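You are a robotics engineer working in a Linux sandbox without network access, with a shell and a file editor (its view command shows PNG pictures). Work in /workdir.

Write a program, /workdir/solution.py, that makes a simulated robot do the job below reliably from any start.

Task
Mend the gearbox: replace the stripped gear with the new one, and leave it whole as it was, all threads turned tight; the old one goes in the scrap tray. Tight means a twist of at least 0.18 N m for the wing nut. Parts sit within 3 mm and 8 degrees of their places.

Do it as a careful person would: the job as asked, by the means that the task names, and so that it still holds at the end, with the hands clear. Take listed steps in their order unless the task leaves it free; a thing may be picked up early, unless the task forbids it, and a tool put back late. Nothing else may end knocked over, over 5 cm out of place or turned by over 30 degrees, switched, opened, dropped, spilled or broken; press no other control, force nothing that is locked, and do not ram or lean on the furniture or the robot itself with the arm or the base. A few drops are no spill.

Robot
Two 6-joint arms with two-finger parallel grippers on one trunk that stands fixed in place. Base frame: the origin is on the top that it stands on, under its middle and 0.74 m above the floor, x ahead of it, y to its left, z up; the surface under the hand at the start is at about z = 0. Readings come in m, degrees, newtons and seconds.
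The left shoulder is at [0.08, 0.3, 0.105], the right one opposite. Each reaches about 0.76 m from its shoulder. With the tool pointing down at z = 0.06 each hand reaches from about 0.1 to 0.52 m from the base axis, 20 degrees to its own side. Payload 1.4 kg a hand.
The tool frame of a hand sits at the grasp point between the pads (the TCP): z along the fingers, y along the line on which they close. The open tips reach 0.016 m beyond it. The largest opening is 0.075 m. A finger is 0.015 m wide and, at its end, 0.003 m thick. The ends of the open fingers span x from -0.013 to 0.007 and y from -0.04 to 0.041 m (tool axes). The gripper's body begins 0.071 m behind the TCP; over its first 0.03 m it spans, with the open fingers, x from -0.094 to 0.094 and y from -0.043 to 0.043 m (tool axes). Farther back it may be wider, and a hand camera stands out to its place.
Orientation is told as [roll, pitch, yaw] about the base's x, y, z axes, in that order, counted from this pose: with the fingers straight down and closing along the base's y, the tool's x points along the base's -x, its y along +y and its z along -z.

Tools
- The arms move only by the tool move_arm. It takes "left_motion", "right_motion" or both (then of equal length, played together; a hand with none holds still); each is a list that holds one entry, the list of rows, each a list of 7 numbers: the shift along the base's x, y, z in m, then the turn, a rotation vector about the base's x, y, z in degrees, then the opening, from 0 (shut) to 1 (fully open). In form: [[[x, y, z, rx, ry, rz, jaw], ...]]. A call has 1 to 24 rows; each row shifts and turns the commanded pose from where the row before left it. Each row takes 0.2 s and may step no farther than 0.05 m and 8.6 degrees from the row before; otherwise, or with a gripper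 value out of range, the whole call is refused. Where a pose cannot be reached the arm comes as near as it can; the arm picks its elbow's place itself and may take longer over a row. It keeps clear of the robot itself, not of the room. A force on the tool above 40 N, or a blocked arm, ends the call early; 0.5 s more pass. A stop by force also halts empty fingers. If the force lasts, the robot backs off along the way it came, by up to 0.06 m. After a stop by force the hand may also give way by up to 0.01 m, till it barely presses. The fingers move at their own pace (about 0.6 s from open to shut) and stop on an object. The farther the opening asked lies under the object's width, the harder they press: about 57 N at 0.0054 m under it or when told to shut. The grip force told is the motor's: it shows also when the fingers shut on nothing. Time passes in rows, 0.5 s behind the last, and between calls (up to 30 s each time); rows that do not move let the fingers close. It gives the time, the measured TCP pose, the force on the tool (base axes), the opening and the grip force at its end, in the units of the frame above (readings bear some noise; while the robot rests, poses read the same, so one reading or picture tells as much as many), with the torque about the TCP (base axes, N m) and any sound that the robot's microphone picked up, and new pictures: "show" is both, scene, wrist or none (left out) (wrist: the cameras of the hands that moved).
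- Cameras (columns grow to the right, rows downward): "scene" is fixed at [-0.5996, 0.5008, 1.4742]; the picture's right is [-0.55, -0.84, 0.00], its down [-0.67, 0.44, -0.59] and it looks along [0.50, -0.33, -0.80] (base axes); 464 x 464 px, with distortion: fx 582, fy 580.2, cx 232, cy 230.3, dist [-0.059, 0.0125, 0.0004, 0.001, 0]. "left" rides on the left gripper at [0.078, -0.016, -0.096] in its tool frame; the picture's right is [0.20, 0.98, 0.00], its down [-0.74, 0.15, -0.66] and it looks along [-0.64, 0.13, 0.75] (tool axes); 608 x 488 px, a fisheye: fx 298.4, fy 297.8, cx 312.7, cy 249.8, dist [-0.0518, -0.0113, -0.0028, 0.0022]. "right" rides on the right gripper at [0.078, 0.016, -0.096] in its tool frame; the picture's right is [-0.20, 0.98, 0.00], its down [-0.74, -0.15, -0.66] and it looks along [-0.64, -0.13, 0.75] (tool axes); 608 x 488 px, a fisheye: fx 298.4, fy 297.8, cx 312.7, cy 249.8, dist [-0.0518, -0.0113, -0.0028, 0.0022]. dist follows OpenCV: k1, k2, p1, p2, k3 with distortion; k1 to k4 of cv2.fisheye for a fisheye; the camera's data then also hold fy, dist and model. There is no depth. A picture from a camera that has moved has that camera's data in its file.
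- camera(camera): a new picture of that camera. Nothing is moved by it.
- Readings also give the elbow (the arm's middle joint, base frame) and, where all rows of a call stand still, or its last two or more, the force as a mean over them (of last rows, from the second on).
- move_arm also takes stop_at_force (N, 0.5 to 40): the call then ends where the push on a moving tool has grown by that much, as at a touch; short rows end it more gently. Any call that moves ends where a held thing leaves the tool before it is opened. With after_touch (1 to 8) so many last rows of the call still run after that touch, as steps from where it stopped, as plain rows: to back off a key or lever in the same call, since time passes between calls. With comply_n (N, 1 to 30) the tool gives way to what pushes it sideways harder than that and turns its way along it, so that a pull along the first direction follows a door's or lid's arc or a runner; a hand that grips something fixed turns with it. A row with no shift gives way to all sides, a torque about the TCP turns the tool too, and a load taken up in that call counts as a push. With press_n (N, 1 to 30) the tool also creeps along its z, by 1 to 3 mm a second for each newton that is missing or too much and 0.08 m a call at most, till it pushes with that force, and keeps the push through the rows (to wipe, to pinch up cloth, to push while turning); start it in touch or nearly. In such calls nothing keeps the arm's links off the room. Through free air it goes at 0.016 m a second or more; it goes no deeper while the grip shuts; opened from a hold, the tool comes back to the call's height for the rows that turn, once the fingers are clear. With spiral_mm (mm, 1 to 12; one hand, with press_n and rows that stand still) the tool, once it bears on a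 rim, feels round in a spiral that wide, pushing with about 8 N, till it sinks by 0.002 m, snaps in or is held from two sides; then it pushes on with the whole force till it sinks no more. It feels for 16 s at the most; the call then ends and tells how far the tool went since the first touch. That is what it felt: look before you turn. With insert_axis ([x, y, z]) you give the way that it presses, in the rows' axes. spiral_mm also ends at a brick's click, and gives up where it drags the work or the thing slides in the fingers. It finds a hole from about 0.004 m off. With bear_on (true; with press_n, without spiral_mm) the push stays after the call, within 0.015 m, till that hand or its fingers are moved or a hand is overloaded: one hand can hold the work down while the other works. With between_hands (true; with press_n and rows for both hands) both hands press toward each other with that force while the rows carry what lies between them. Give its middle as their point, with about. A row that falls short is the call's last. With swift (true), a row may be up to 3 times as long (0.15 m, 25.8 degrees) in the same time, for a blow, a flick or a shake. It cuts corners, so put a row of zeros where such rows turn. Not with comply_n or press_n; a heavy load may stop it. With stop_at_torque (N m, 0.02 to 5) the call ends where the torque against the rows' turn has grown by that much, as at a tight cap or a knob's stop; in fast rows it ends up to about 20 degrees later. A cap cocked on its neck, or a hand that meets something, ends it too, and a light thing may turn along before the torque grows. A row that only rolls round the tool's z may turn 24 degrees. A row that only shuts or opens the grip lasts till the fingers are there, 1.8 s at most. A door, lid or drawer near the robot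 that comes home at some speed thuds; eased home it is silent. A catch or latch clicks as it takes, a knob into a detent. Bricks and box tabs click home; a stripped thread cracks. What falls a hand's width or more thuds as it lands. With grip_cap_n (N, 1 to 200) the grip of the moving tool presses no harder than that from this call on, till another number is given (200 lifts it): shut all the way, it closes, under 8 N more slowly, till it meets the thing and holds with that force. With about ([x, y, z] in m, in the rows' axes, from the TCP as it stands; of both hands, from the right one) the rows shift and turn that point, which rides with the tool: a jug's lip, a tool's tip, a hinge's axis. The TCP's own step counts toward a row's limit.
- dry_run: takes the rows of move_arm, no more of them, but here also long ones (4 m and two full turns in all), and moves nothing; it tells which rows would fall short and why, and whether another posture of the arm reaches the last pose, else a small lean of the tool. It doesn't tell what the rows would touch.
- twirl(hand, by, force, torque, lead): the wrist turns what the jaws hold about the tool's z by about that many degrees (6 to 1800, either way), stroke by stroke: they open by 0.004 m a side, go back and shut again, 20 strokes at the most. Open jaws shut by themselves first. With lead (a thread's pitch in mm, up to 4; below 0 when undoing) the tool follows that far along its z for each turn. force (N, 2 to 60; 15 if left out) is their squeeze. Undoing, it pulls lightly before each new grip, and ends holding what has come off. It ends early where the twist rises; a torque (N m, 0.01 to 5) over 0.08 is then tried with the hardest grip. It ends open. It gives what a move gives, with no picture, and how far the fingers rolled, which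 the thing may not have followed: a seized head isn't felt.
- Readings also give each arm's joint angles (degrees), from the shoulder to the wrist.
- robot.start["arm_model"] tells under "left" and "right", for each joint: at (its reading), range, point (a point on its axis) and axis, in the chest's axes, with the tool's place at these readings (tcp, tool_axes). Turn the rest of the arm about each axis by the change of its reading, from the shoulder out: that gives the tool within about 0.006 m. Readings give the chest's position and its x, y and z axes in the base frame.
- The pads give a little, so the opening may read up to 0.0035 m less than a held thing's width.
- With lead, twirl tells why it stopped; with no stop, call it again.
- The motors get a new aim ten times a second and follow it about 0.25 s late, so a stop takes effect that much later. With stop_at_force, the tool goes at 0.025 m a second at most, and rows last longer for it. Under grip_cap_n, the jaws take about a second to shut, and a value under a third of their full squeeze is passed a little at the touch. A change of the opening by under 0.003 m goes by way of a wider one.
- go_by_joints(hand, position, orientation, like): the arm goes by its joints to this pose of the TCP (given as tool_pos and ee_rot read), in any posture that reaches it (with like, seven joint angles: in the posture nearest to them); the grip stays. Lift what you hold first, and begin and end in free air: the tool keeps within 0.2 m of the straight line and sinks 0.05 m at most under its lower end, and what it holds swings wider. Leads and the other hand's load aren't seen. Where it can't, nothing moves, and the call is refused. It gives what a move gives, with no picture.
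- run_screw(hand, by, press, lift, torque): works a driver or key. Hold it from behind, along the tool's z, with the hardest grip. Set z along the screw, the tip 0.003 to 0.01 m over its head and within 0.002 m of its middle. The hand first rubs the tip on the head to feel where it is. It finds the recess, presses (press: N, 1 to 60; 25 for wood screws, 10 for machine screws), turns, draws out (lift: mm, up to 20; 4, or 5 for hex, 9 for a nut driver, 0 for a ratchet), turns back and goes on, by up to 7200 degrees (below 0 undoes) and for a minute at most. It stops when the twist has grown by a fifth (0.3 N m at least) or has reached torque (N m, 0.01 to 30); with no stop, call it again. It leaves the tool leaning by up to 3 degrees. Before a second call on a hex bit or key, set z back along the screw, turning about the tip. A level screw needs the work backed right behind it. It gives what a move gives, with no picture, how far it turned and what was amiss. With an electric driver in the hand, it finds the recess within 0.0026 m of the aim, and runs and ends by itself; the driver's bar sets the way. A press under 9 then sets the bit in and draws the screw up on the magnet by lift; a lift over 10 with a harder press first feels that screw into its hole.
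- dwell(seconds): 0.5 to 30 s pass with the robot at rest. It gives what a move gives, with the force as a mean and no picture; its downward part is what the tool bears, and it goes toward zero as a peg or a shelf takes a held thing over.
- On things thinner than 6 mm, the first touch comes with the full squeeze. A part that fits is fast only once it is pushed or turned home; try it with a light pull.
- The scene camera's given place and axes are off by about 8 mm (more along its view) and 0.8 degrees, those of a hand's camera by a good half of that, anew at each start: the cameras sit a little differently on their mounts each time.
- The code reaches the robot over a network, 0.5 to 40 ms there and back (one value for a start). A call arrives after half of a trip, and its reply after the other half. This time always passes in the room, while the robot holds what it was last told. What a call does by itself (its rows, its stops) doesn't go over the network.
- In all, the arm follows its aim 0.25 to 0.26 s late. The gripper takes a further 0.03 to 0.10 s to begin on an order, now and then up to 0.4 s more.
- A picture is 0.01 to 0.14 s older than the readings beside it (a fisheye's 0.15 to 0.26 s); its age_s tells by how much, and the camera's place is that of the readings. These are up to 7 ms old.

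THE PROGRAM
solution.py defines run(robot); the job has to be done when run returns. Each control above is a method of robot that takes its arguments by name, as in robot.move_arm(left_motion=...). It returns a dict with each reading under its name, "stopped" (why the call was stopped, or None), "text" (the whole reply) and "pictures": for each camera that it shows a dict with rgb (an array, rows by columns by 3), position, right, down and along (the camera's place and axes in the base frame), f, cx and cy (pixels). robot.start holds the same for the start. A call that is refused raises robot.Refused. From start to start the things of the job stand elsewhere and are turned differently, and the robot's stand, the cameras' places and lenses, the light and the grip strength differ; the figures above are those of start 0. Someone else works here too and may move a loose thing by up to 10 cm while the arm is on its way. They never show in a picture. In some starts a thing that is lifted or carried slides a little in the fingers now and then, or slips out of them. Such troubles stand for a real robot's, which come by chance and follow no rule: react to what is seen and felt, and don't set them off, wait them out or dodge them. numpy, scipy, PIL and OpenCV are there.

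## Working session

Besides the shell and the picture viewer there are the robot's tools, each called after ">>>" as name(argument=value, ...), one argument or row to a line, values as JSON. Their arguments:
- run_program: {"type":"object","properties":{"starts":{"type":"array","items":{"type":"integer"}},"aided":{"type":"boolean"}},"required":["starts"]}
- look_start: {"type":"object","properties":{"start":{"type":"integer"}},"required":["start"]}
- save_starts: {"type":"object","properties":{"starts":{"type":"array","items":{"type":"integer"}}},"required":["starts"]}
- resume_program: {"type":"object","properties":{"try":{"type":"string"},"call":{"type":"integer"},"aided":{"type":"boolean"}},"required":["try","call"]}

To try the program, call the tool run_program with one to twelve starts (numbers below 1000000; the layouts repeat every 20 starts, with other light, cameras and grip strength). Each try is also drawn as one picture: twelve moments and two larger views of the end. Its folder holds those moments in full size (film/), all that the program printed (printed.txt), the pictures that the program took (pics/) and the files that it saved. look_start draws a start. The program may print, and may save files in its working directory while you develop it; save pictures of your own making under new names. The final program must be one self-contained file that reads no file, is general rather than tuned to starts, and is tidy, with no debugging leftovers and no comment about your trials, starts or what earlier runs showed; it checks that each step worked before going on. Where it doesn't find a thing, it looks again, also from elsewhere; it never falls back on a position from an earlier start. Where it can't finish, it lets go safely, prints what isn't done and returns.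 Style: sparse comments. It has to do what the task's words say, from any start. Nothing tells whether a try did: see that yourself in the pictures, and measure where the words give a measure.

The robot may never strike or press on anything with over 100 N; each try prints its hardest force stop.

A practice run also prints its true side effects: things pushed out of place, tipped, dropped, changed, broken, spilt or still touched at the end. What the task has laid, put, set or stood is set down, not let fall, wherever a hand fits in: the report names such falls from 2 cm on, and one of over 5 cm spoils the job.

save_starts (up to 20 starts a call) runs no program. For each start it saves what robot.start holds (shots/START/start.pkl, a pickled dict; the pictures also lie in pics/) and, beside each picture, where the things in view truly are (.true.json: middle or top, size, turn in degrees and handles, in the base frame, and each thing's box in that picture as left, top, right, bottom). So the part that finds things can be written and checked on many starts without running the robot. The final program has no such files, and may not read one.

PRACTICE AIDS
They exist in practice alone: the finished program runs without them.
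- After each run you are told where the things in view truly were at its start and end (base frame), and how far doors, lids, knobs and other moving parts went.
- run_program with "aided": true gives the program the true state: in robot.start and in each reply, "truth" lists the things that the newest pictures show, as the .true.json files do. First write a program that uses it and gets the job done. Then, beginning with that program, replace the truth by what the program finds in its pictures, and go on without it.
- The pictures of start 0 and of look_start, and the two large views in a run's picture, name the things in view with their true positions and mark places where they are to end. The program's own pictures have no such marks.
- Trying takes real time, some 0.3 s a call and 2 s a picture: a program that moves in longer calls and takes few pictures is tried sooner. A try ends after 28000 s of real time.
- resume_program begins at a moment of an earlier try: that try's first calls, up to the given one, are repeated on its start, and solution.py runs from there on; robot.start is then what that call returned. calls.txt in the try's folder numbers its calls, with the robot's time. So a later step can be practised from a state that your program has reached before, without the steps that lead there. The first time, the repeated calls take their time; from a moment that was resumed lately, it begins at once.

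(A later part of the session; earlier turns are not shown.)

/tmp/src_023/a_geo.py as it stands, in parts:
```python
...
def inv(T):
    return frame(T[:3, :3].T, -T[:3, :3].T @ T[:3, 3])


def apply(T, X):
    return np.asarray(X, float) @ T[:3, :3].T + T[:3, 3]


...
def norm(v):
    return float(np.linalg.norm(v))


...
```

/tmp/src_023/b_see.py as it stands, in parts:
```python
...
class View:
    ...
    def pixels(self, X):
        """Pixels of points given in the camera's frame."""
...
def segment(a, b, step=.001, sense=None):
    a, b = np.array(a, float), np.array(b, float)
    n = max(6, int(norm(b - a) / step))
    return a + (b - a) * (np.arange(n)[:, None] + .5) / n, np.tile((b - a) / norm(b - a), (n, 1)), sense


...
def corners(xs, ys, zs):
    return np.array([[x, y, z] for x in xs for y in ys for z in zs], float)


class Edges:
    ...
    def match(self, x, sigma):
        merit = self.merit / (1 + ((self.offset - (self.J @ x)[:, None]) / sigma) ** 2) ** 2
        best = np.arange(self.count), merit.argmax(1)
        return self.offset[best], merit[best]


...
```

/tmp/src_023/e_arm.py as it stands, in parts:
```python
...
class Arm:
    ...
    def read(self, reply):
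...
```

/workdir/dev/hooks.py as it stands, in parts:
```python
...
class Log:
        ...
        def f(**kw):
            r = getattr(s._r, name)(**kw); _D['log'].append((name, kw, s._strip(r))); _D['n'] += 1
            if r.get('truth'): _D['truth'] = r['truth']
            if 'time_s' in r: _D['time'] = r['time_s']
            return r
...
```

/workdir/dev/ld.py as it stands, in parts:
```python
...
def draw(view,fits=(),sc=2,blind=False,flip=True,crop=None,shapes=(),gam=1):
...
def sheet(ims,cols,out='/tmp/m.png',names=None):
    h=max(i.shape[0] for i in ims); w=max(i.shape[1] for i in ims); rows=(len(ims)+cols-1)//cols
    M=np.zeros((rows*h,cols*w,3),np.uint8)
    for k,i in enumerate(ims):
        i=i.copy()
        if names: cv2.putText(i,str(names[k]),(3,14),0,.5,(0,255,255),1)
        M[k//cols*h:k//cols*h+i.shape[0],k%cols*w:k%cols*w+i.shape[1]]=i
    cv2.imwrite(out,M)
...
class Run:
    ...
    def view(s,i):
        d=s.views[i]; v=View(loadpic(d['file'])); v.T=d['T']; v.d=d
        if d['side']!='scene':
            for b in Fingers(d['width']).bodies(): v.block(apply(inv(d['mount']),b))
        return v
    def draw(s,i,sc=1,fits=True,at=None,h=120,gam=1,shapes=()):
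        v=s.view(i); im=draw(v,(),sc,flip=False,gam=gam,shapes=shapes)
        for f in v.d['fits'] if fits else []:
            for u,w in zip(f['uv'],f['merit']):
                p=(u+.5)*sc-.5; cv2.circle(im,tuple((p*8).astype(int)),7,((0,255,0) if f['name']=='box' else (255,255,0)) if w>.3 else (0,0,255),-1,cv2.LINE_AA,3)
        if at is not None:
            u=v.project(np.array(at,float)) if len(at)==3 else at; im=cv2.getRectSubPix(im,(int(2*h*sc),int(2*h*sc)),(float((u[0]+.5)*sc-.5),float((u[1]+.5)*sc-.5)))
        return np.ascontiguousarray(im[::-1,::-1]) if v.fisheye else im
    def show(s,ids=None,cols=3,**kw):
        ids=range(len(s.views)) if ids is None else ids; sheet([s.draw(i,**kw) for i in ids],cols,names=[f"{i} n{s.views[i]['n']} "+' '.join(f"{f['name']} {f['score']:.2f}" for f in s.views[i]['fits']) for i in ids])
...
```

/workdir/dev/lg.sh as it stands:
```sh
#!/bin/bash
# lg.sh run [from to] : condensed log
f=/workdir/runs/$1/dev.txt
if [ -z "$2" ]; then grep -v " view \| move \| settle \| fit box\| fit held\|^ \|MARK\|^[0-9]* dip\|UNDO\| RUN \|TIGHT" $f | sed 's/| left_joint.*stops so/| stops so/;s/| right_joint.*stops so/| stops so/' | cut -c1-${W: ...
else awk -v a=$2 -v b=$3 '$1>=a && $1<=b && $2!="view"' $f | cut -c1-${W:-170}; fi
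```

```bash
cd /workdir; cp -r src /tmp/src_023; cat > dev/chk.py <<'E'
import sys,glob,pickle,re,os
for d in sorted(glob.glob(f'/workdir/runs/{sys.argv[1]}_*')):
    log=pickle.load(open(d+'/log.pkl','rb'))['log']; txt=open(d+'/dev.txt').read().splitlines()
    print('==',os.path.basename(d),[(i,r['heard']) for i,(n,kw,r) in enumerate(log) if r.get('heard')])
    fm=max((sum(x*x for x in r[s+'_force'])**.5,i) for i,(n,kw,r) in enumerate(log) for s in('left','right') if s+'_force' in r)
    cur=[]
    for l in txt:
        w=l.split()
        if len(w)<3: continue
        if w[1]=='RUN': cur.append(f"|s{w[2]}:{w[4]}" if w[3]=='False' or int(w[2])>=10 else '')
        if w[1]=='TIGHT': cur.append(f' {w[2]}@{w[4]}')
        if w[1]=='STEP' and cur: print('   ',''.join(cur)[-150:]); cur=[]
    print('    maxF %.0f@%d'%fm,'enter',[l.split()[2][:3] for l in txt if ' ENTER ' in l].__len__(),'seat',sum(' SEAT ' in l for l in txt),'pull',[l.split()[2] for l in txt if ' PULL ' in l],'tray',[re.findall(r'\[.*\]',l)[0] for l in txt if l.split()[1:2]==['tray']])
E
python dev/chk.py 023; W=190 dev/lg.sh 023_start78 505 528
```

```text
== 023_start60 [(42, 'pop'), (553, 'snap')]
    |s10:0.24 0.13@-89 0.2@-92 0.27@-96 0.34@-100|s11:0.06 0.32@79 0.37@75 0.47@72
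    |s10:-0.2 0.2@-84 0.26@-88 0.27@-91 0.3@-95 0.36@-99|s11:-0.04 0.18@83 0.42@80
    maxF 16@555 enter 6 seat 4 pull ['16.8', '12.6', '1.1', '1.7'] tray ['[ 0.0192 -0.3246]', '[ 0.0152 -0.3206]']
== 023_start63 [(42, 'pop'), (570, 'snap')]
    |s10:0.07|s11:-0.21 0.18@59 0.23@55 0.32@52 0.36@48 0.43@44
    |s10:-0.17 0.16@-81 0.2@-84 0.26@-88 0.27@-92 0.32@-96 0.36@-100|s11:0.16 0.43@78
    maxF 16@570 enter 5 seat 4 pull ['16.0', '17.9', '9.8', '11.0', '11.5', '0.9', '0.6'] tray ['[ 0.019 -0.323]', '[ 0.027 -0.331]']
== 023_start66 [(44, 'pop'), (533, 'snap')]
    |s10:0.23 0.13@-88 0.23@-92 0.24@-95 0.27@-99|s11:-0.04 0.28@80 0.33@77 0.42@74
    |s10:0.25 0.19@-90 0.21@-94 0.27@-98 0.34@-102|s11:0.1 0.37@77 0.43@74
    maxF 15@533 enter 4 seat 4 pull ['15.1', '17.0', '1.6', '0.8'] tray ['[ 0.0165 -0.3272]', '[ 0.0165 -0.3232]']
== 023_start67 [(45, 'pop'), (553, 'snap')]
    |s10:0.18 0.1@-89 0.18@-92 0.25@-96 0.3@-100|s11:0.08 0.29@79 0.34@76 0.39@72
    |s10:0.29 0.23@-89 0.31@-92 0.4@-96
    maxF 21@553 enter 5 seat 4 pull ['12.7', '15.3', '0.5', '0.5'] tray ['[ 0.0167 -0.3274]', '[ 0.0167 -0.3234]']
== 023_start69 [(42, 'pop'), (538, 'snap')]
    |s10:-0.18 0.13@-85 0.2@-88 0.22@-92 0.27@-95 0.27@-99|s11:-0.19 0.07@82 0.38@80 0.37@76 0.47@73
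    |s10:0.28 0.22@-89 0.27@-92 0.35@-96 0.41@-100
    maxF 15@538 enter 5 seat 4 pull ['13.7', '16.2', '0.3', '0.8'] tray ['[ 0.0219 -0.3216]', '[ 0.0179 -0.3096]']
== 023_start71 [(44, 'pop'), (552, 'snap')]
    |s10:0.23 0.19@-89 0.25@-92 0.3@-96 0.38@-100|s11:0.12 0.4@79
    |s10:-0.21 0.16@-82 0.22@-86 0.29@-90 0.32@-93 0.4@-97
    maxF 16@554 enter 5 seat 4 pull ['12.6', '14.7', '1.1', '0.9'] tray ['[ 0.0164 -0.3256]', '[ 0.0124 -0.3216]']
== 023_start74 [(42, 'pop'), (572, 'snap')]
    |s10:-0.17 0.12@-84 0.16@-87 0.24@-91 0.3@-95 0.32@-98|s11:-0.18 0.09@84 0.3@82 0.34@78 0.42@74
    |s10:-0.15 0.29@-91 0.3@-94 0.37@-98 0.43@-102
    maxF 20@572 enter 4 seat 4 pull ['16.2', '11.5', '9.5', '9.4', '8.5', '0.9', '1.3'] tray ['[ 0.0186 -0.3209]', '[ 0.0226 -0.3209]']
== 023_start78 [(40, 'pop'), (562, 'snap')]
    |s10:0.25 0.22@-90 0.28@-94 0.34@-97 0.4@-101
    |s10:-0.02 0.21@-89 0.24@-93 0.28@-96 0.36@-100|s11:-0.09 0.36@54 0.46@51
    maxF 15@109 enter 4 seat 4 pull ['16.6', '12.4', '9.5', '6.3', '7.4', '0.2', '0.4'] tray ['[ 0.0205 -0.3256]', '[ 0.0165 -0.3216]']
505 move 8 [-0.06 -0.36  0.32 -0.17  0.04  0.75] [ 0.2  0.3  0.1 -0.2 -0.4  1. ] [-3.4, 1.1, -2.6] 
507 move 23 [-0.3  -0.49  0.3   0.08 -0.18 -1.62] [ 0.4  1.   0.8 -0.5 -0.3 -1.5] [-4.3, 3.6, 0.4] 
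507 RUN 9 True 0.1 0.0141 -88 [([0.26, 0.173, 0.073], 39.0, 0), ([0.26, 0.027, 0.073], -180.0, 0)]
509 move 8 [ 0.1  -0.26  0.52 -0.    0.25  1.34] [-1.1  0.7 -1.3  0.2 -0.2  1.5] [-4.0, 1.6, -2.9] 
511 SHORT time_s: 884.5 | left_tool_pos: [0.2649, 0.1779, 0.0825] | left_ee_rot: [-2.3, -12.2, -128.2] | left_force: [0.9, 0.1, -0.5] | left_moment: [0.09, 0.04, -0.02] | left_width: 0.0141 
511 move 23 [-0.2  -0.19  0.34  0.34 -0.17 -2.64] [-0.8  1.7 -0.4 -0.2  0.1 -2.1] [0.9, 0.1, -0.5] 
511 RUN 10 False -0.02 0.0141 -88 [([0.26, 0.173, 0.073], -144.0, 0), ([0.26, 0.027, 0.073], -180.0, 0)]
512 move 1 [-0.29  0.36 -0.3   1.04 -0.16 -2.59] [-0.7  1.6 -0.2  0.1  0.7 -2.7] [4.0, -3.0, 5.3] 
512 TIGHT 0.21 -3.1 -89 [([0.26, 0.173, 0.073], -146.0, 0), ([0.26, 0.027, 0.073], -180.0, 0)]
513 move 1 [-0.35  0.53 -0.35  1.08 -0.15 -2.98] [-0.4  1.6 -0.7  0.1  0.8 -3.1] [-3.7, 0.5, 0.9] 
513 TIGHT 0.24 -3.4 -93 [([0.26, 0.173, 0.073], -149.0, 0), ([0.26, 0.027, 0.073], -180.0, 0)]
514 move 1 [-0.36  0.42 -0.25  1.1  -0.04 -3.59] [-0.3  1.7 -0.6  0.1  0.6 -3.8] [-3.4, 0.3, 2.9] 
514 TIGHT 0.28 -4.1 -96 [([0.26, 0.173, 0.073], -153.0, 0), ([0.26, 0.027, 0.073], -180.0, 0)]
515 move 1 [-0.21  0.42 -0.25  1.11  0.05 -3.67] [-0.8  1.  -0.6  0.1  0.6 -4.1] [-2.8, 0.4, 2.2] 
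515 TIGHT 0.36 -4.1 -100 [([0.26, 0.173, 0.073], -157.0, 0), ([0.26, 0.027, 0.073], -180.0, 0)]
517 move 8 [-1.32  0.28 -1.6  -4.09  1.42  7.37] [34.9 -8.8  4.  -2.5 -7.4  9.8] [-6.9, 0.1, 1.7] 
517 settle [34.9 -8.8  4.  -2.5 -7.4  9.8]
518 settle [36.1 -7.3  4.4 -2.6 -7.7  9.6]
519 settle [35.8 -7.5  4.2 -2.3 -7.7  9.1]
521 MISS 0.0061 [19.8  8.8  6.9]
523 fit box 0.47 456 [-1.83 -0.36  0.34 -0.06  0.11 -0.21]
524 move 1 [-0.08 -0.37 -0.58 -5.65  0.54 -1.54] [ 25.  -10.5   3.1  -2.6  -6.1  -1.8] [-2.4, -1.6, -1.3] 
524 settle [ 25.  -10.5   3.1  -2.6  -6.1  -1.8]
525 settle [-10.8   0.3  -2.5   0.8   3.5  -1.2]
526 settle [-10.6   2.6  -1.3   1.3   3.   -1. ]
528 RUN 11 False -0.09 0.0147 54 [([0.26, 0.173, 0.073], -170.0, 0), ([0.26, 0.027, 0.073], -180.0, 0)]
```

```bash
cd /workdir; python - <<'E'
exec(open('/workdir/dev/ld.py').read())
R=Run('023_start78')
for i in list(range(508,510))+list(range(515,534)):
    n,kw,r=R.log[i]
    if n=='move_arm': print(i,len(kw['left_motion'][0]),r['time_s'],r.get('left_width'),r.get('left_ee_rot'),r.get('left_tool_pos'),r['left_joint angles'],r['left_force'],r['left_moment'],r['stopped'],[k for k in r if not k.startswith(('left','right','chest')) and k not in('time_s','text','stopped','pictures','truth')],[(t['yaw'],t['tilt']) for t in r['truth'] if t['name']=='wing nut'][:1])
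print(np.array(R.log[517][1]['left_motion'][0]).round(3))
ids=[i for i,v in enumerate(R.views) if 515<v['n']<535]
R.show(ids,cols=2,sc=1.2,fits=False)
E
```

```text
508 1 873.9 0.0141 [-2.6, -12.3, -130.0] [0.2646, 0.1778, 0.0811] [32.9, -4.0, 0.0, 117.3, 70.9, 78.1, -97.8] [-0.5, 0.9, 0.1] [0.03, 0.06, -0.06] None [] [(38.0, 0)]
509 11 876.9 0.0502 [3.3, -11.4, 49.3] [0.2602, 0.1768, 0.0829] [29.6, -4.6, 0.0, 117.5, 68.3, 101.8, 79.4] [-4.0, 1.6, -2.9] [-0.05, -0.01, -0.04] None [] [(38.0, 0)]
515 2 888.4 0.0141 [-1.7, -12.5, -141.2] [0.2653, 0.1782, 0.0823] [32.7, -4.5, 0.0, 117.5, 72.7, 78.8, -109.3] [-2.8, 0.4, 2.2] [-0.04, 0.15, 0.44] None [] [(-157.0, 0)]
516 1 889.1 0.0141 [-1.5, -12.5, -141.6] [0.265, 0.177, 0.0823] [32.9, -4.5, 0.0, 117.5, 72.6, 78.6, -109.4] [1.6, 0.3, 3.9] [0.02, 0.13, -0.13] None [] [(-157.0, 0)]
517 11 892.3 0.0499 [8.7, -6.8, 29.7] [0.229, 0.1877, 0.0789] [31.0, -5.6, 0.0, 120.0, 69.9, 100.1, 61.6] [-6.9, 0.1, 1.7] [0.4, -0.04, -1.33] None [] [(-164.0, 0)]
518 2 893.3 0.0499 [8.7, -6.5, 30.5] [0.2288, 0.1873, 0.079] [30.9, -5.4, 0.0, 119.9, 70.2, 99.8, 62.2] [-10.1, -3.1, -4.0] [0.99, -0.35, -1.25] None [] [(-165.0, 0)]
519 2 894.2 0.0499 [8.7, -6.6, 30.7] [0.2289, 0.1873, 0.0791] [30.9, -5.5, 0.0, 119.9, 70.2, 99.9, 62.4] [-9.2, -2.2, -3.2] [0.78, -0.2, -1.34] None [] [(-166.0, 0)]
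520 2 895.2 0.0499 [8.7, -6.6, 30.9] [0.2288, 0.1872, 0.0791] [30.9, -5.5, 0.0, 119.9, 70.2, 99.9, 62.7] [-8.9, -2.9, -4.1] [0.77, -0.15, -1.29] None [] [(-166.0, 0)]
521 3 896.7 0.0061 [4.7, -6.6, 30.4] [0.2389, 0.1727, 0.0758] [31.4, -5.1, 0.0, 119.9, 66.2, 98.0, 62.2] [1.0, -5.3, 0.4] [0.21, -0.4, -0.63] None [] [(-171.0, 0)]
522 1 897.7 0.0496 [9.0, -6.5, 30.5] [0.2277, 0.188, 0.0797] [31.0, -5.5, 0.0, 119.9, 70.5, 99.9, 62.5] [-1.5, -1.0, 3.4] [0.12, -0.08, -0.27] None [] [(-170.0, 0)]
524 3 899.1 0.0493 [5.8, -5.3, 12.7] [0.2365, 0.1897, 0.0803] [30.1, -6.0, 0.0, 119.9, 66.2, 97.9, 43.1] [-2.4, -1.6, -1.3] [0.14, 0.16, -0.1] None [] [(-170.0, 0)]
525 2 900.0 0.0496 [0.7, -13.5, 12.9] [0.2698, 0.1787, 0.0839] [29.7, -7.6, 0.0, 120.0, 58.1, 99.6, 41.9] [1.0, -0.7, -0.2] [0.02, 0.05, -0.05] None [] [(-170.0, 0)]
526 2 901.0 0.0496 [0.5, -12.4, 12.8] [0.2682, 0.1769, 0.082] [29.7, -7.0, 0.0, 119.9, 58.2, 98.7, 41.8] [-0.6, 0.4, 1.1] [0.02, -0.08, 0.03] None [] [(-170.0, 0)]
527 2 901.9 0.0496 [0.9, -12.1, 12.8] [0.2653, 0.1766, 0.082] [30.1, -7.1, 0.0, 120.0, 58.8, 98.9, 42.4] [0.2, 0.8, 0.0] [-0.08, -0.03, -0.02] None [] [(-170.0, 0)]
528 2 903.1 0.0147 [1.8, -12.1, 12.9] [0.2645, 0.1798, 0.0818] [30.1, -7.1, 0.0, 120.0, 59.4, 99.5, 42.5] [-0.4, -0.2, 0.7] [0.09, 0.01, -0.09] None [] [(-170.0, 0)]
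529 2 904.0 0.0147 [2.0, -11.5, 12.1] [0.2637, 0.1791, 0.082] [30.1, -6.6, 0.0, 119.5, 59.8, 99.2, 41.8] [-3.5, 1.3, 0.5] [0.06, -0.08, 0.43] None [] [(-171.0, 0)]
530 2 905.0 0.0147 [2.0, -11.4, 9.3] [0.2639, 0.179, 0.0819] [30.2, -6.5, 0.0, 119.5, 59.5, 98.8, 39.1] [-0.3, 1.6, 2.8] [0.14, 0.12, 0.53] None [] [(-171.0, 0)]
531 1 905.7 0.0147 [2.0, -11.6, 9.5] [0.2647, 0.1797, 0.082] [30.1, -6.6, 0.0, 119.5, 59.3, 99.0, 39.2] [-1.1, 0.7, 1.6] [-0.12, 0.02, -0.07] None [] [(-171.0, 0)]
532 1 906.7 0.0496 [1.7, -12.0, 10.1] [0.2661, 0.1784, 0.0818] [30.1, -6.6, 0.0, 119.6, 58.9, 99.0, 39.7] [1.1, -0.3, 0.6] [0.0, 0.07, -0.06] None [] [(-171.0, 0)]
533 5 908.2 0.0496 [1.1, -13.0, 10.9] [0.2708, 0.1786, 0.1227] [29.7, -7.5, 0.0, 111.1, 67.2, 99.3, 40.0] [0.1, -0.5, -2.0] [-0.06, -0.04, 0.01] None [] [(-171.0, 0)]
[[ 0.     0.     0.     0.     0.     0.     0.667]
 [-0.     0.002 -0.     0.301 -0.591 16.766  0.667]
 [-0.     0.002 -0.     0.301 -0.591 16.766  0.667]
 [-0.    -0.     0.     0.175 -0.816 22.87   0.667]
 [-0.001 -0.    -0.     0.192 -0.64  22.722  0.667]
 [-0.001 -0.    -0.     0.25  -0.589 22.674  0.667]
 [ 0.    -0.001  0.001  1.485  0.732 22.635  0.667]
 [-0.001 -0.    -0.     0.789 -0.886 22.572  0.667]
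 [-0.001 -0.    -0.     0.869 -0.927 22.552  0.667]
 [ 0.001 -0.001  0.     0.448 -0.351 12.559  0.667]
 [ 0.     0.     0.     0.     0.     0.     0.667]]
```

View /tmp/m.png

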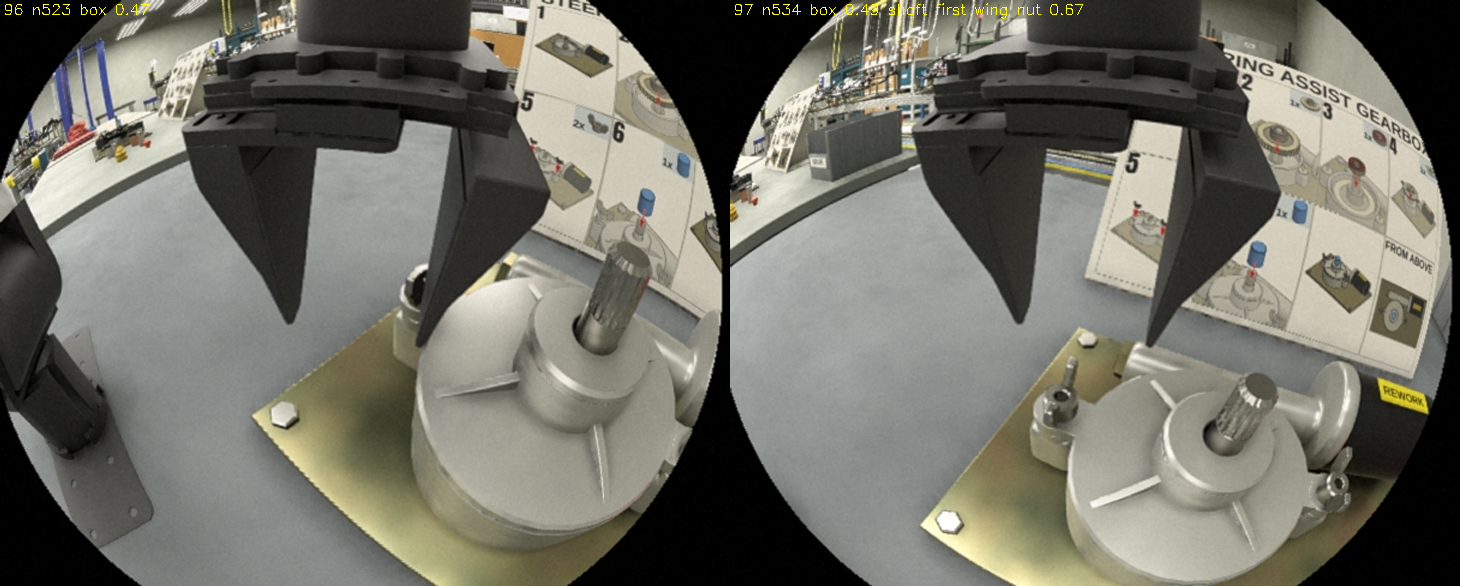

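```bash
cd /workdir; python - <<'E'
exec(open('/workdir/dev/ld.py').read())
import re
for run in sorted(glob.glob('/workdir/runs/023_*')):
    R=Run(run); txt=open(run+'/dev.txt').read().splitlines()
    g=[t for t in R.log[0][2]['truth'] if t['name']=='gearbox cover'][0]['centre']
    steps=[int(l.split()[0]) for l in txt if ' STEP ' in l]
    for l in txt:
        w=l.split()
        if len(w)>2 and w[1]=='dip' and steps[9]<int(w[0])<steps[11]:
            n=int(w[0]); k=0 if n>steps[10] else 1; st=np.array([g[0],g[1]+(.073,-.073)[k]])
            def near(i):
                ts=[t for t in R.log[i][2]['truth'] if t['name']=='wing nut']; t=min(ts,key=lambda t:norm(np.array(t['centre'][:2])-st))
                return np.r_[(np.array(t['centre'][:2])-st)*1e3,t['centre'][2]*1e3,t['yaw'],t['tilt']].round().astype(int).tolist()
            pull=[x.split()[2] for x in txt if ' PULL ' in x and n<int(x.split()[0])<n+4]
            print(run[-2:],n,'nut',k+1,'before',near(n-1),'dip',near(n),'turned',near(n+1),pull,re.findall(r'\[.*?\]',l)[0])
E
```

```text
60 383 nut 2 before [0, -1, 84, -116, 1] dip [0, 0, 79, -116, 0] turned [0, 0, 79, 139, 0] ['1.1'] [-0.3 -1.3  1.1  0.7 -0.7 -0.2]
60 465 nut 1 before [-1, 0, 84, 162, 1] dip [0, 0, 79, 161, 0] turned [0, 0, 79, 57, 0] ['1.7'] [-1.3  0.5  0.7 -0.6 -1.   0.3]
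63 358 nut 2 before [-3, 2, 86, 151, 1] dip [-3, 2, 84, 151, 1] turned [3, 4, 80, 47, 1] ['9.8'] [ 0.1 -0.3 -1.3 -1.5  0.7 -0.1]
63 370 nut 2 before [-3, 1, 88, 151, 1] dip [-3, 2, 82, 151, 0] turned [4, 3, 79, 47, 1] ['11.0'] [-0.   0.3  0.7 -0.7 -0.5  0.1]
63 380 nut 2 before [-4, 3, 86, 152, 0] dip [-4, 4, 80, 151, 1] turned [4, 4, 79, 47, 1] ['11.5'] [ 0.  -0.3  2.5 -1.  -1.1  0.1]
63 393 nut 2 before [-1, 1, 88, 151, 1] dip [3, -2, 80, 151, 0] turned [0, 0, 79, 46, 0] ['0.9'] [-5.9  3.4  3.2  0.3 -0.4  0. ]
63 476 nut 1 before [-2, 0, 86, 170, 1] dip [0, 0, 79, 170, 0] turned [0, 0, 79, 66, 0] ['0.6'] [-2.1  0.2  0.9 -0.2 -1.3 -0.4]
66 370 nut 2 before [1, 0, 86, -120, 1] dip [0, 0, 79, -120, 0] turned [0, 0, 79, 135, 0] ['1.6'] [ 0.8 -0.1  3.8  0.6 -1.2 -0.1]
66 449 nut 1 before [0, 1, 84, 145, 1] dip [0, 0, 79, 145, 0] turned [0, 0, 79, 40, 0] ['0.8'] [-1.5  0.3  0.1 -1.1 -1.1 -0.2]
67 390 nut 2 before [-2, -2, 84, -122, 1] dip [-2, -2, 80, -122, 1] turned [0, 0, 79, 134, 0] ['0.5'] [-0.3  1.   1.4  0.3 -1.2  0. ]
67 472 nut 1 before [-1, 1, 84, 152, 0] dip [0, 0, 79, 152, 0] turned [0, 0, 79, 47, 0] ['0.5'] [-2.1  0.6  2.3 -0.4 -0.7 -0.2]
69 354 nut 2 before [1, 0, 81, 151, 1] dip [0, 0, 79, 151, 0] turned [0, 0, 79, 47, 0] ['0.3'] [-0.   0.1 -0.3 -0.7 -0.6  0.1]
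69 442 nut 1 before [-1, 1, 84, 171, 1] dip [0, 0, 79, 170, 0] turned [0, 0, 79, 65, 0] ['0.8'] [-0.7  0.5  0.9  0.2  0.1  0.2]
71 376 nut 2 before [-1, -1, 82, -131, 1] dip [0, 0, 79, -131, 0] turned [0, 0, 79, 125, 0] ['1.1'] [-1.  -1.3  0.4  1.1 -1.   0.1]
71 465 nut 1 before [-1, 0, 85, 147, 1] dip [0, 0, 79, 147, 0] turned [0, 0, 79, 43, 0] ['0.9'] [-1.6  1.   2.  -0.6 -0.6 -0.2]
74 360 nut 2 before [-2, 2, 87, 142, 1] dip [-2, 2, 80, 142, 1] turned [3, 1, 79, 38, 1] ['9.5'] [ 0.1  0.2  2.7 -0.7 -1.1  0.4]
74 373 nut 2 before [-3, 3, 86, 143, 0] dip [-3, 3, 80, 143, 1] turned [3, 3, 79, 38, 1] ['9.4'] [ 0.1 -0.3  2.3 -1.3 -0.6 -1. ]
74 386 nut 2 before [-3, 3, 86, 143, 0] dip [-3, 4, 80, 143, 1] turned [2, 3, 79, 38, 1] ['8.5'] [-0.6 -0.5  2.  -1.4 -0.8 -0.4]
74 398 nut 2 before [-1, 0, 86, 142, 0] dip [-1, 1, 81, 142, 1] turned [0, 0, 79, 37, 0] ['0.9'] [ 0.1  0.6  1.  -1.  -0.7  0.3]
74 486 nut 1 before [-1, 1, 86, 163, 1] dip [0, 0, 79, 163, 0] turned [0, 0, 79, 57, 0] ['1.3'] [-2.   1.3  2.8 -0.6 -1.2 -0.5]
78 357 nut 2 before [-2, 1, 86, 137, 0] dip [-2, 2, 83, 137, 0] turned [3, 5, 80, 32, 1] ['9.5'] [ 0.4  0.1 -0.4 -0.6 -0.1 -0. ]
78 370 nut 2 before [-1, 2, 88, 138, 0] dip [-2, 2, 80, 138, 2] turned [4, 2, 80, 32, 1] ['6.3'] [-0.4  0.3  3.3 -1.3 -1.4 -0.6]
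78 378 nut 2 before [-3, 3, 88, 137, 0] dip [-3, 4, 80, 137, 1] turned [3, 3, 80, 32, 1] ['7.4'] [ 0.3 -0.6  2.5 -1.3 -1.   0.5]
78 387 nut 2 before [-1, 1, 87, 137, 0] dip [0, 0, 80, 138, 1] turned [0, 0, 79, 33, 0] ['0.2'] [-1.1  1.8  3.2 -1.  -0.8 -0.2]
78 464 nut 1 before [0, 0, 86, 157, 1] dip [0, 0, 79, 157, 0] turned [0, 0, 79, 53, 0] ['0.4'] [-1.1  0.9  2.4 -0.4 -1.2 -0. ]
```

```bash
cd /workdir; W=150 dev/lg.sh 023_start74 338 358 | grep -v "fit box"; python - <<'E'
exec(open('/workdir/dev/ld.py').read())
ims=[];names=[]
for run,a,b in (('023_start74',338,359),('023_start63',336,357),('023_start69',332,353)):
    R=Run(run)
    for i in range(a,b):
        n,kw,r=R.log[i]
        if n=='camera' or 'left_width' in r and r['left_width']<.02 and R.log[i-1][2].get('left_width',1)>.02: print(run[-2:],i,n,r.get('left_width'),r.get('left_tool_pos'),[(t['centre'],t['yaw'],t['tilt']) for t in r['truth'] if t['name']=='wing nut'])
    ids=[i for i,v in enumerate(R.views) if a<v['n']<=b]
    k=[i for i in ids if R.views[i]['width']<.02][0]
    for i in (k-1,k,k+1,ids[-1]):
        v=R.view(i); u=v.pixels(apply(inv(v.d['mount']),[0,0,.008])); ims.append(R.draw(i,sc=3,at=u,h=55,fits=False)); names.append(f"{run[-2:]} n{v.d['n']}")
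sheet(ims,4,names=names)
E
```

```text
338 move 4 [ 0.06  0.7  -0.42 -0.1   0.1  -0.51] [-0.3  2.1 -0.9 -0.2  0.3 -0.7] [-1.3, 3.6, 1.1] 
339 fit second wing nut 0.63 179 [-176.5   418.62    0.41    0.28   -0.17  176.1 ]
340 move 4 [-0.1  -0.28  0.25 -0.9   0.   -0.01] [-0.3  3.3  0.1  1.1 -0.1  0.1] [-1.3, -0.2, 5.2] 
341 fit second wing nut 0.51 169 [-176.64  418.84    0.65    0.25    0.06  176.52]
341 settle [-0.4  3.3 -2.6  1.1 -0.1  0.6]
342 settle [-0.2  3.2 -2.9  1.  -0.1  0.5]
343 settle [-0.3  3.5 -2.8  1.5 -0.1  0.6]
347 move 4 [-0.17 -0.3  -0.08  0.95 -0.05 -0.  ] [-1.1 -3.8  1.5 -0.7  0.   0.2] [0.2, 0.5, -2.9] 
348 move 9 [-0.01  0.16 -0.33 -0.11 -0.24  0.14] [ 2.1 -0.2  0.8  0.1 -0.4 -0.2] [-2.4, 3.5, -2.6] 
350 move 28 [ 0.17 -1.45  0.53  1.06  0.39  0.  ] [-4.6  5.9  6.3  0.4 -0.3 -0.2] [3.1, -3.1, 1.3] 
352 move 2 [ 0.22 -1.09  0.57  0.45  0.12  0.15] [-4.   2.7  4.  -0.  -0.2 -0.1] [3.4, -3.6, 2.0] 
353 settle [-4.2  3.7  0.1 -0.6 -0.6 -0.1]
354 settle [-1.4 -0.7  3.9 -1.1 -1.  -0.2]
355 settle [-0.9 -0.5  3.5 -1.  -1.1 -0.3]
356 settle [-0.9 -0.1 -0.4 -0.3 -0.9 -0.3]
357 settle [ 0.5  1.  -0.7 -0.1 -0.8  0. ]
358 settle [ 0.5  0.8 -0.5 -0.3 -0.8  0.2]
74 339 camera None None [([-0.049, 0.529, 0.01], -66.0, 0), ([0.082, 0.513, 0.01], -93.0, 0)]
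74 341 camera None None [([-0.049, 0.529, 0.01], -66.0, 0), ([0.082, 0.513, 0.01], -93.0, 0)]
74 345 move_arm 0.0148 [0.0881, 0.5262, 0.021] [([-0.049, 0.529, 0.01], -66.0, 0), ([0.082, 0.513, 0.01], -92.0, 0)]
74 346 camera None None [([-0.049, 0.529, 0.01], -66.0, 0), ([0.082, 0.513, 0.01], -92.0, 0)]
74 347 move_arm 0.0148 [0.0892, 0.529, 0.0548] [([-0.049, 0.529, 0.01], -66.0, 0), ([0.082, 0.517, 0.043], -92.0, 0)]
74 351 camera None None [([-0.049, 0.529, 0.01], -66.0, 0), ([0.263, 0.023, 0.092], 142.0, 1)]
74 352 move_arm 0.0148 [0.2525, 0.0227, 0.0957] [([-0.049, 0.529, 0.01], -66.0, 0), ([0.263, 0.025, 0.087], 142.0, 1)]
74 353 camera None None [([-0.049, 0.529, 0.01], -66.0, 0), ([0.263, 0.025, 0.087], 142.0, 1)]
74 354 move_arm 0.0148 [0.2494, 0.0274, 0.0917] [([-0.049, 0.529, 0.01], -66.0, 0), ([0.259, 0.03, 0.083], 143.0, 0)]
63 338 camera None None [([0.236, 0.141, 0.01], 95.0, 0), ([0.307, 0.484, 0.01], -148.0, 0)]
63 340 camera None None [([0.236, 0.141, 0.01], 95.0, 0), ([0.307, 0.484, 0.01], -148.0, 0)]
63 344 move_arm 0.0149 [0.3068, 0.4845, 0.0173] [([0.236, 0.141, 0.01], 95.0, 0), ([0.306, 0.486, 0.01], -148.0, 1)]
63 345 camera None None [([0.236, 0.141, 0.01], 95.0, 0), ([0.306, 0.486, 0.01], -148.0, 1)]
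63 346 move_arm 0.0149 [0.3093, 0.4857, 0.0505] [([0.236, 0.141, 0.01], 95.0, 0), ([0.308, 0.488, 0.043], -148.0, 1)]
63 349 camera None None [([0.236, 0.141, 0.01], 95.0, 0), ([0.355, 0.025, 0.09], 151.0, 0)]
63 350 move_arm 0.0149 [0.3587, 0.0272, 0.0986] [([0.236, 0.141, 0.01], 95.0, 0), ([0.357, 0.023, 0.091], 151.0, 1)]
63 351 camera None None [([0.236, 0.141, 0.01], 95.0, 0), ([0.357, 0.023, 0.091], 151.0, 1)]
63 352 move_arm 0.0149 [0.3597, 0.0315, 0.0954] [([0.236, 0.141, 0.01], 95.0, 0), ([0.359, 0.027, 0.088], 152.0, 1)]
69 332 camera None None [([0.357, 0.364, 0.01], -163.0, 0), ([0.276, 0.255, 0.01], 170.0, 0)]
69 335 camera None None [([0.357, 0.364, 0.01], -163.0, 0), ([0.276, 0.255, 0.01], 170.0, 0)]
69 337 camera None None [([0.357, 0.364, 0.01], -163.0, 0), ([0.276, 0.255, 0.01], 170.0, 0)]
69 340 move_arm 0.0147 [0.2748, 0.252, 0.0229] [([0.357, 0.364, 0.01], -163.0, 0), ([0.276, 0.254, 0.01], 170.0, 0)]
69 341 camera None None [([0.357, 0.364, 0.01], -163.0, 0), ([0.276, 0.254, 0.01], 170.0, 0)]
69 342 move_arm 0.0147 [0.2753, 0.2536, 0.062] [([0.357, 0.364, 0.01], -163.0, 0), ([0.276, 0.254, 0.049], 170.0, 1)]
69 345 camera None None [([0.357, 0.364, 0.01], -163.0, 0), ([0.358, 0.027, 0.094], 151.0, 1)]
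69 346 move_arm 0.0147 [0.358, 0.0168, 0.1012] [([0.357, 0.364, 0.01], -163.0, 0), ([0.36, 0.026, 0.087], 151.0, 0)]
69 347 camera None None [([0.357, 0.364, 0.01], -163.0, 0), ([0.36, 0.026, 0.087], 151.0, 0)]
69 348 move_arm 0.0147 [0.3577, 0.0164, 0.1011] [([0.357, 0.364, 0.01], -163.0, 0), ([0.36, 0.026, 0.087], 151.0, 0)]
```

View /tmp/m.png

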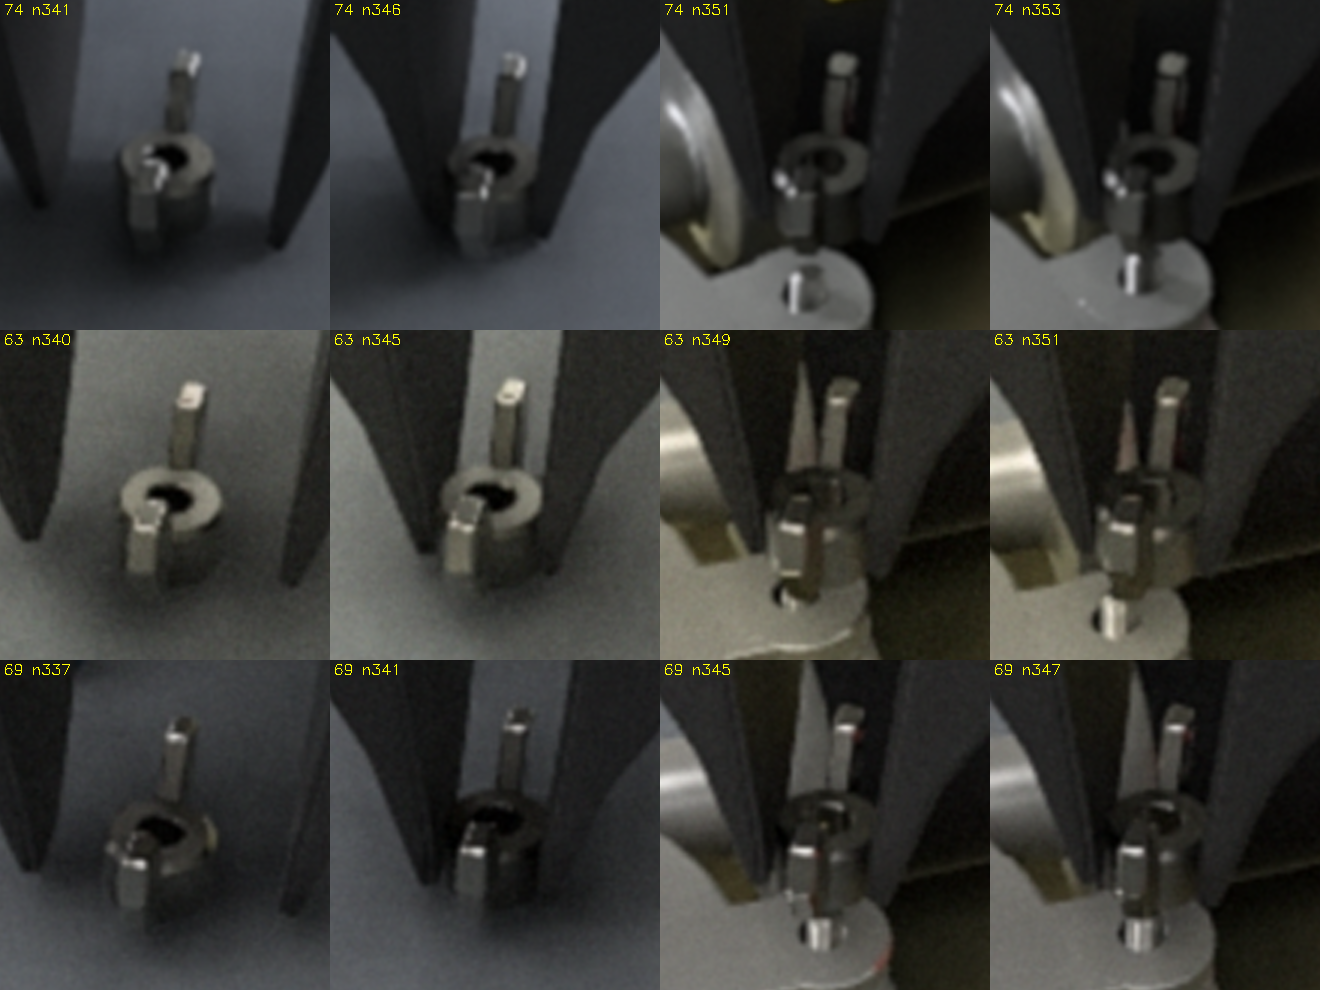

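```bash
cd /workdir; python - <<'E'
import re,glob,numpy as np
for run in sorted(glob.glob('/workdir/runs/023_*')):
    txt=[l for l in open(run+'/dev.txt').read().splitlines() if l[:1].isdigit()]
    steps=[i for i,l in enumerate(txt) if ' STEP ' in l]; out=[]
    for k in range(6):
        seg=txt[steps[k]:steps[k+1]]; mv=[l for l in seg if l.split()[1]=='move']
        g=re.findall(r'\[(.*?)\]',mv[-2]); e=np.array(g[1].split(),float); f=np.array(g[2].split(','),float)
        fit=[l for l in seg if ' fit ' in l and 'box' not in l and 'held' not in l][-1]; p=np.array(re.findall(r'\[(.*?)\]',fit)[0].split(),float)
        out.append(f"({p[0]:.0f},{p[1]:.0f}) z{-5-e[2]:.1f} F{f[2]:.0f} fit{p[2]:.1f}")
    print(run[-2:],' | '.join(out))
E
```

```text
60 (-122,16) z0.7 F10 fit1.2 | (-7,154) z0.0 F8 fit0.1 | (-120,-129) z1.6 F12 fit-0.7 | (-66,473) z0.5 F5 fit1.1 | (-123,86) z-0.3 F8 fit-0.3 | (22,-324) z1.3 F5 fit5.7
63 (-156,-32) z1.8 F8 fit1.2 | (-125,41) z0.9 F12 fit-0.1 | (-50,386) z2.8 F11 fit2.3 | (-16,215) z0.4 F7 fit0.5 | (-158,458) z3.3 F9 fit3.1 | (24,-322) z1.5 F2 fit4.9
66 (-31,-141) z0.4 F12 fit12.0 | (1,153) z0.6 F8 fit0.3 | (-305,-524) z4.1 F14 fit0.8 | (-120,-553) z3.1 F9 fit3.0 | (-247,-476) z3.1 F11 fit1.0 | (17,-327) z0.6 F4 fit5.0
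67 (-123,91) z1.6 F8 fit1.3 | (-121,555) z4.0 F12 fit-0.3 | (-122,-95) z2.9 F13 fit-0.8 | (-4,409) z2.2 F9 fit2.0 | (-99,159) z2.6 F11 fit0.7 | (19,-329) z1.1 F3 fit4.0
69 (-17,185) z1.0 F7 fit-0.0 | (-4,262) z1.0 F8 fit0.8 | (-85,156) z1.1 F10 fit0.0 | (-179,5) z0.0 F5 fit-1.1 | (-124,459) z2.2 F7 fit0.9 | (25,-323) z1.9 F6 fit4.8
71 (-122,-12) z0.4 F7 fit0.6 | (-38,178) z1.4 F11 fit0.7 | (-121,-82) z1.0 F12 fit-0.1 | (-156,-504) z-1.5 F4 fit-1.4 | (-31,-137) z-0.7 F8 fit9.0 | (16,-327) z-0.3 F4 fit3.5
74 (-223,474) z4.3 F10 fit3.2 | (-310,433) z4.6 F13 fit-0.1 | (-177,417) z4.2 F14 fit-0.2 | (-5,419) z2.5 F8 fit3.1 | (-143,511) z4.7 F6 fit3.5 | (23,-321) z1.4 F6 fit4.6
78 (-218,485) z5.7 F10 fit5.8 | (-302,438) z6.0 F15 fit1.3 | (-173,432) z3.7 F12 fit-1.2 | (1,450) z3.3 F8 fit3.3 | (-146,506) z4.7 F7 fit3.9 | (23,-326) z1.1 F6 fit4.7
```

```bash
cd /workdir; cat > dev/ev.py <<'E'
import sys,re,glob,numpy as np
for run in sorted(glob.glob(f'/workdir/runs/{sys.argv[1]}_*')):
    txt=[l for l in open(run+'/dev.txt').read().splitlines() if l[:1].isdigit()]; last={}; out=[]; first=True; low=[]
    for l in txt:
        w=l.split()
        if w[1]=='STEP': first=True; st=w[2]
        if w[1]!='fit': continue
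        m=re.match(r'(\d+) fit (.*?) ([\d.]+) (\d+) \[(.*)\]',l); name,sc,cnt,v=m[2],float(m[3]),int(m[4]),np.array(m[5].split(),float)
        if name=='held':
            if not first and (np.abs(v[:3]).max()>1.8 or np.abs(v[3:]).max()>2.5) or sc<.42: out.append(f'held@{m[1]}s{st} {sc} {v.round(1).tolist()}')
            first=False
        elif name.startswith('shaft'): low.append(f'{name[6:9]}{sc:.2f}/{v[2]:.1f}')
        elif name!='box':
            if sc>=.45:
                if name in last and np.linalg.norm((v-last[name])[:2])>10: out.append(f'moved {name}@{m[1]} {np.linalg.norm((v-last[name])[:2]):.0f}')
                last[name]=v
            elif name in last: out.append(f'unseen {name}@{m[1]} {sc}')
    print(run.split('start')[-1],out); print('    ',' '.join(low))
E
python dev/ev.py 023; python - <<'E'
exec(open('/workdir/dev/ld.py').read())
class Tray:
    solids=[]
    def __init__(s,a=.075,b=.08,z=.03): s.a,s.b,s.z=a,b,z
    def curves(s,eye):
        P=corners((-s.a,s.a),(-s.b,s.b),[s.z])[[0,2,3,1]]
        return [segment(a+(b-a)*.08,b+(a-b)*.08,.002) for a,b in zip(P,np.roll(P,-1,0))]
ims=[];names=[]
for run in ('023_start60','023_start69','023_start74'):
    R=Run(run); n=[int(l.split()[0]) for l in open(R.dir+'/dev.txt') if l.split()[1:2]==['tray']][-1]
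    for i in (5,[i for i,v in enumerate(R.views) if v['n']==n][0]):
        X=np.vstack([c[0] for c in Tray().curves(None)])+[.01,-.32,0]
        ims.append(R.draw(i,sc=1.3,fits=False,shapes=[X],at=[.01,-.32,.02],h=170)); names.append(run[-2:]+f' {i}')
sheet(ims[::2]+ims[1::2],3,names=names[::2]+names[1::2])
E
```

```text
60 ['held@554s11 0.86 [2.2, -1.5, 0.3, 1.3, 1.8, -0.0]']
     new0.78/1.4 bea0.80/0.9 cov0.73/0.2 sec0.65/-1.4 fir0.67/-0.2 cap0.83/-0.1
63 []
     new0.76/1.2 bea0.82/0.1 cov0.60/-0.4 sec0.69/-0.4 fir0.81/0.5 cap0.89/-0.0
66 ['held@48s0 0.95 [2.7, 3.7, 0.3, -3.0, 2.2, 0.0]']
     new0.84/1.4 bea0.75/-0.1 cov0.67/0.1 sec0.52/-0.1 fir0.65/-0.3 cap0.76/-0.8
67 ['held@49s0 0.84 [3.5, -3.4, -0.2, 2.4, 2.5, -0.0]', 'held@337s8 0.56 [-4.0, -0.0, 0.1, 0.0, -2.3, -0.1]', 'unseen second wing nut@365 0.43']
     new0.68/0.6 bea0.81/-0.1 cov0.56/0.0 sec0.40/-0.4 fir0.59/-0.6 cap0.91/0.1
69 ['held@249s6 0.49 [3.1, 1.7, 0.0, -1.7, 2.8, -0.2]']
     new0.74/1.2 bea0.82/0.5 cov0.57/-0.4 sec0.72/-0.6 fir0.63/-0.6 cap0.87/0.1
71 ['held@48s0 0.89 [4.4, 3.5, 0.7, -2.3, 2.9, 0.0]', 'held@233s5 0.63 [-0.1, -0.2, -4.0, 0.4, -0.2, -0.3]', 'held@551s11 0.85 [4.3, 3.3, -0.7, -2.2, 2.9, 0.0]']
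     new0.80/0.6 bea0.82/0.5 cov0.71/0.4 sec0.67/0.1 fir0.59/0.7 cap0.81/-0.1
74 []
     new0.70/1.2 bea0.80/0.5 cov0.60/-0.1 sec0.72/-0.6 fir0.64/-0.1 cap0.77/0.1
78 []
     new0.72/1.8 bea0.77/0.3 cov0.63/-0.2 sec0.58/0.1 fir0.67/-0.3 cap0.87/0.1
```

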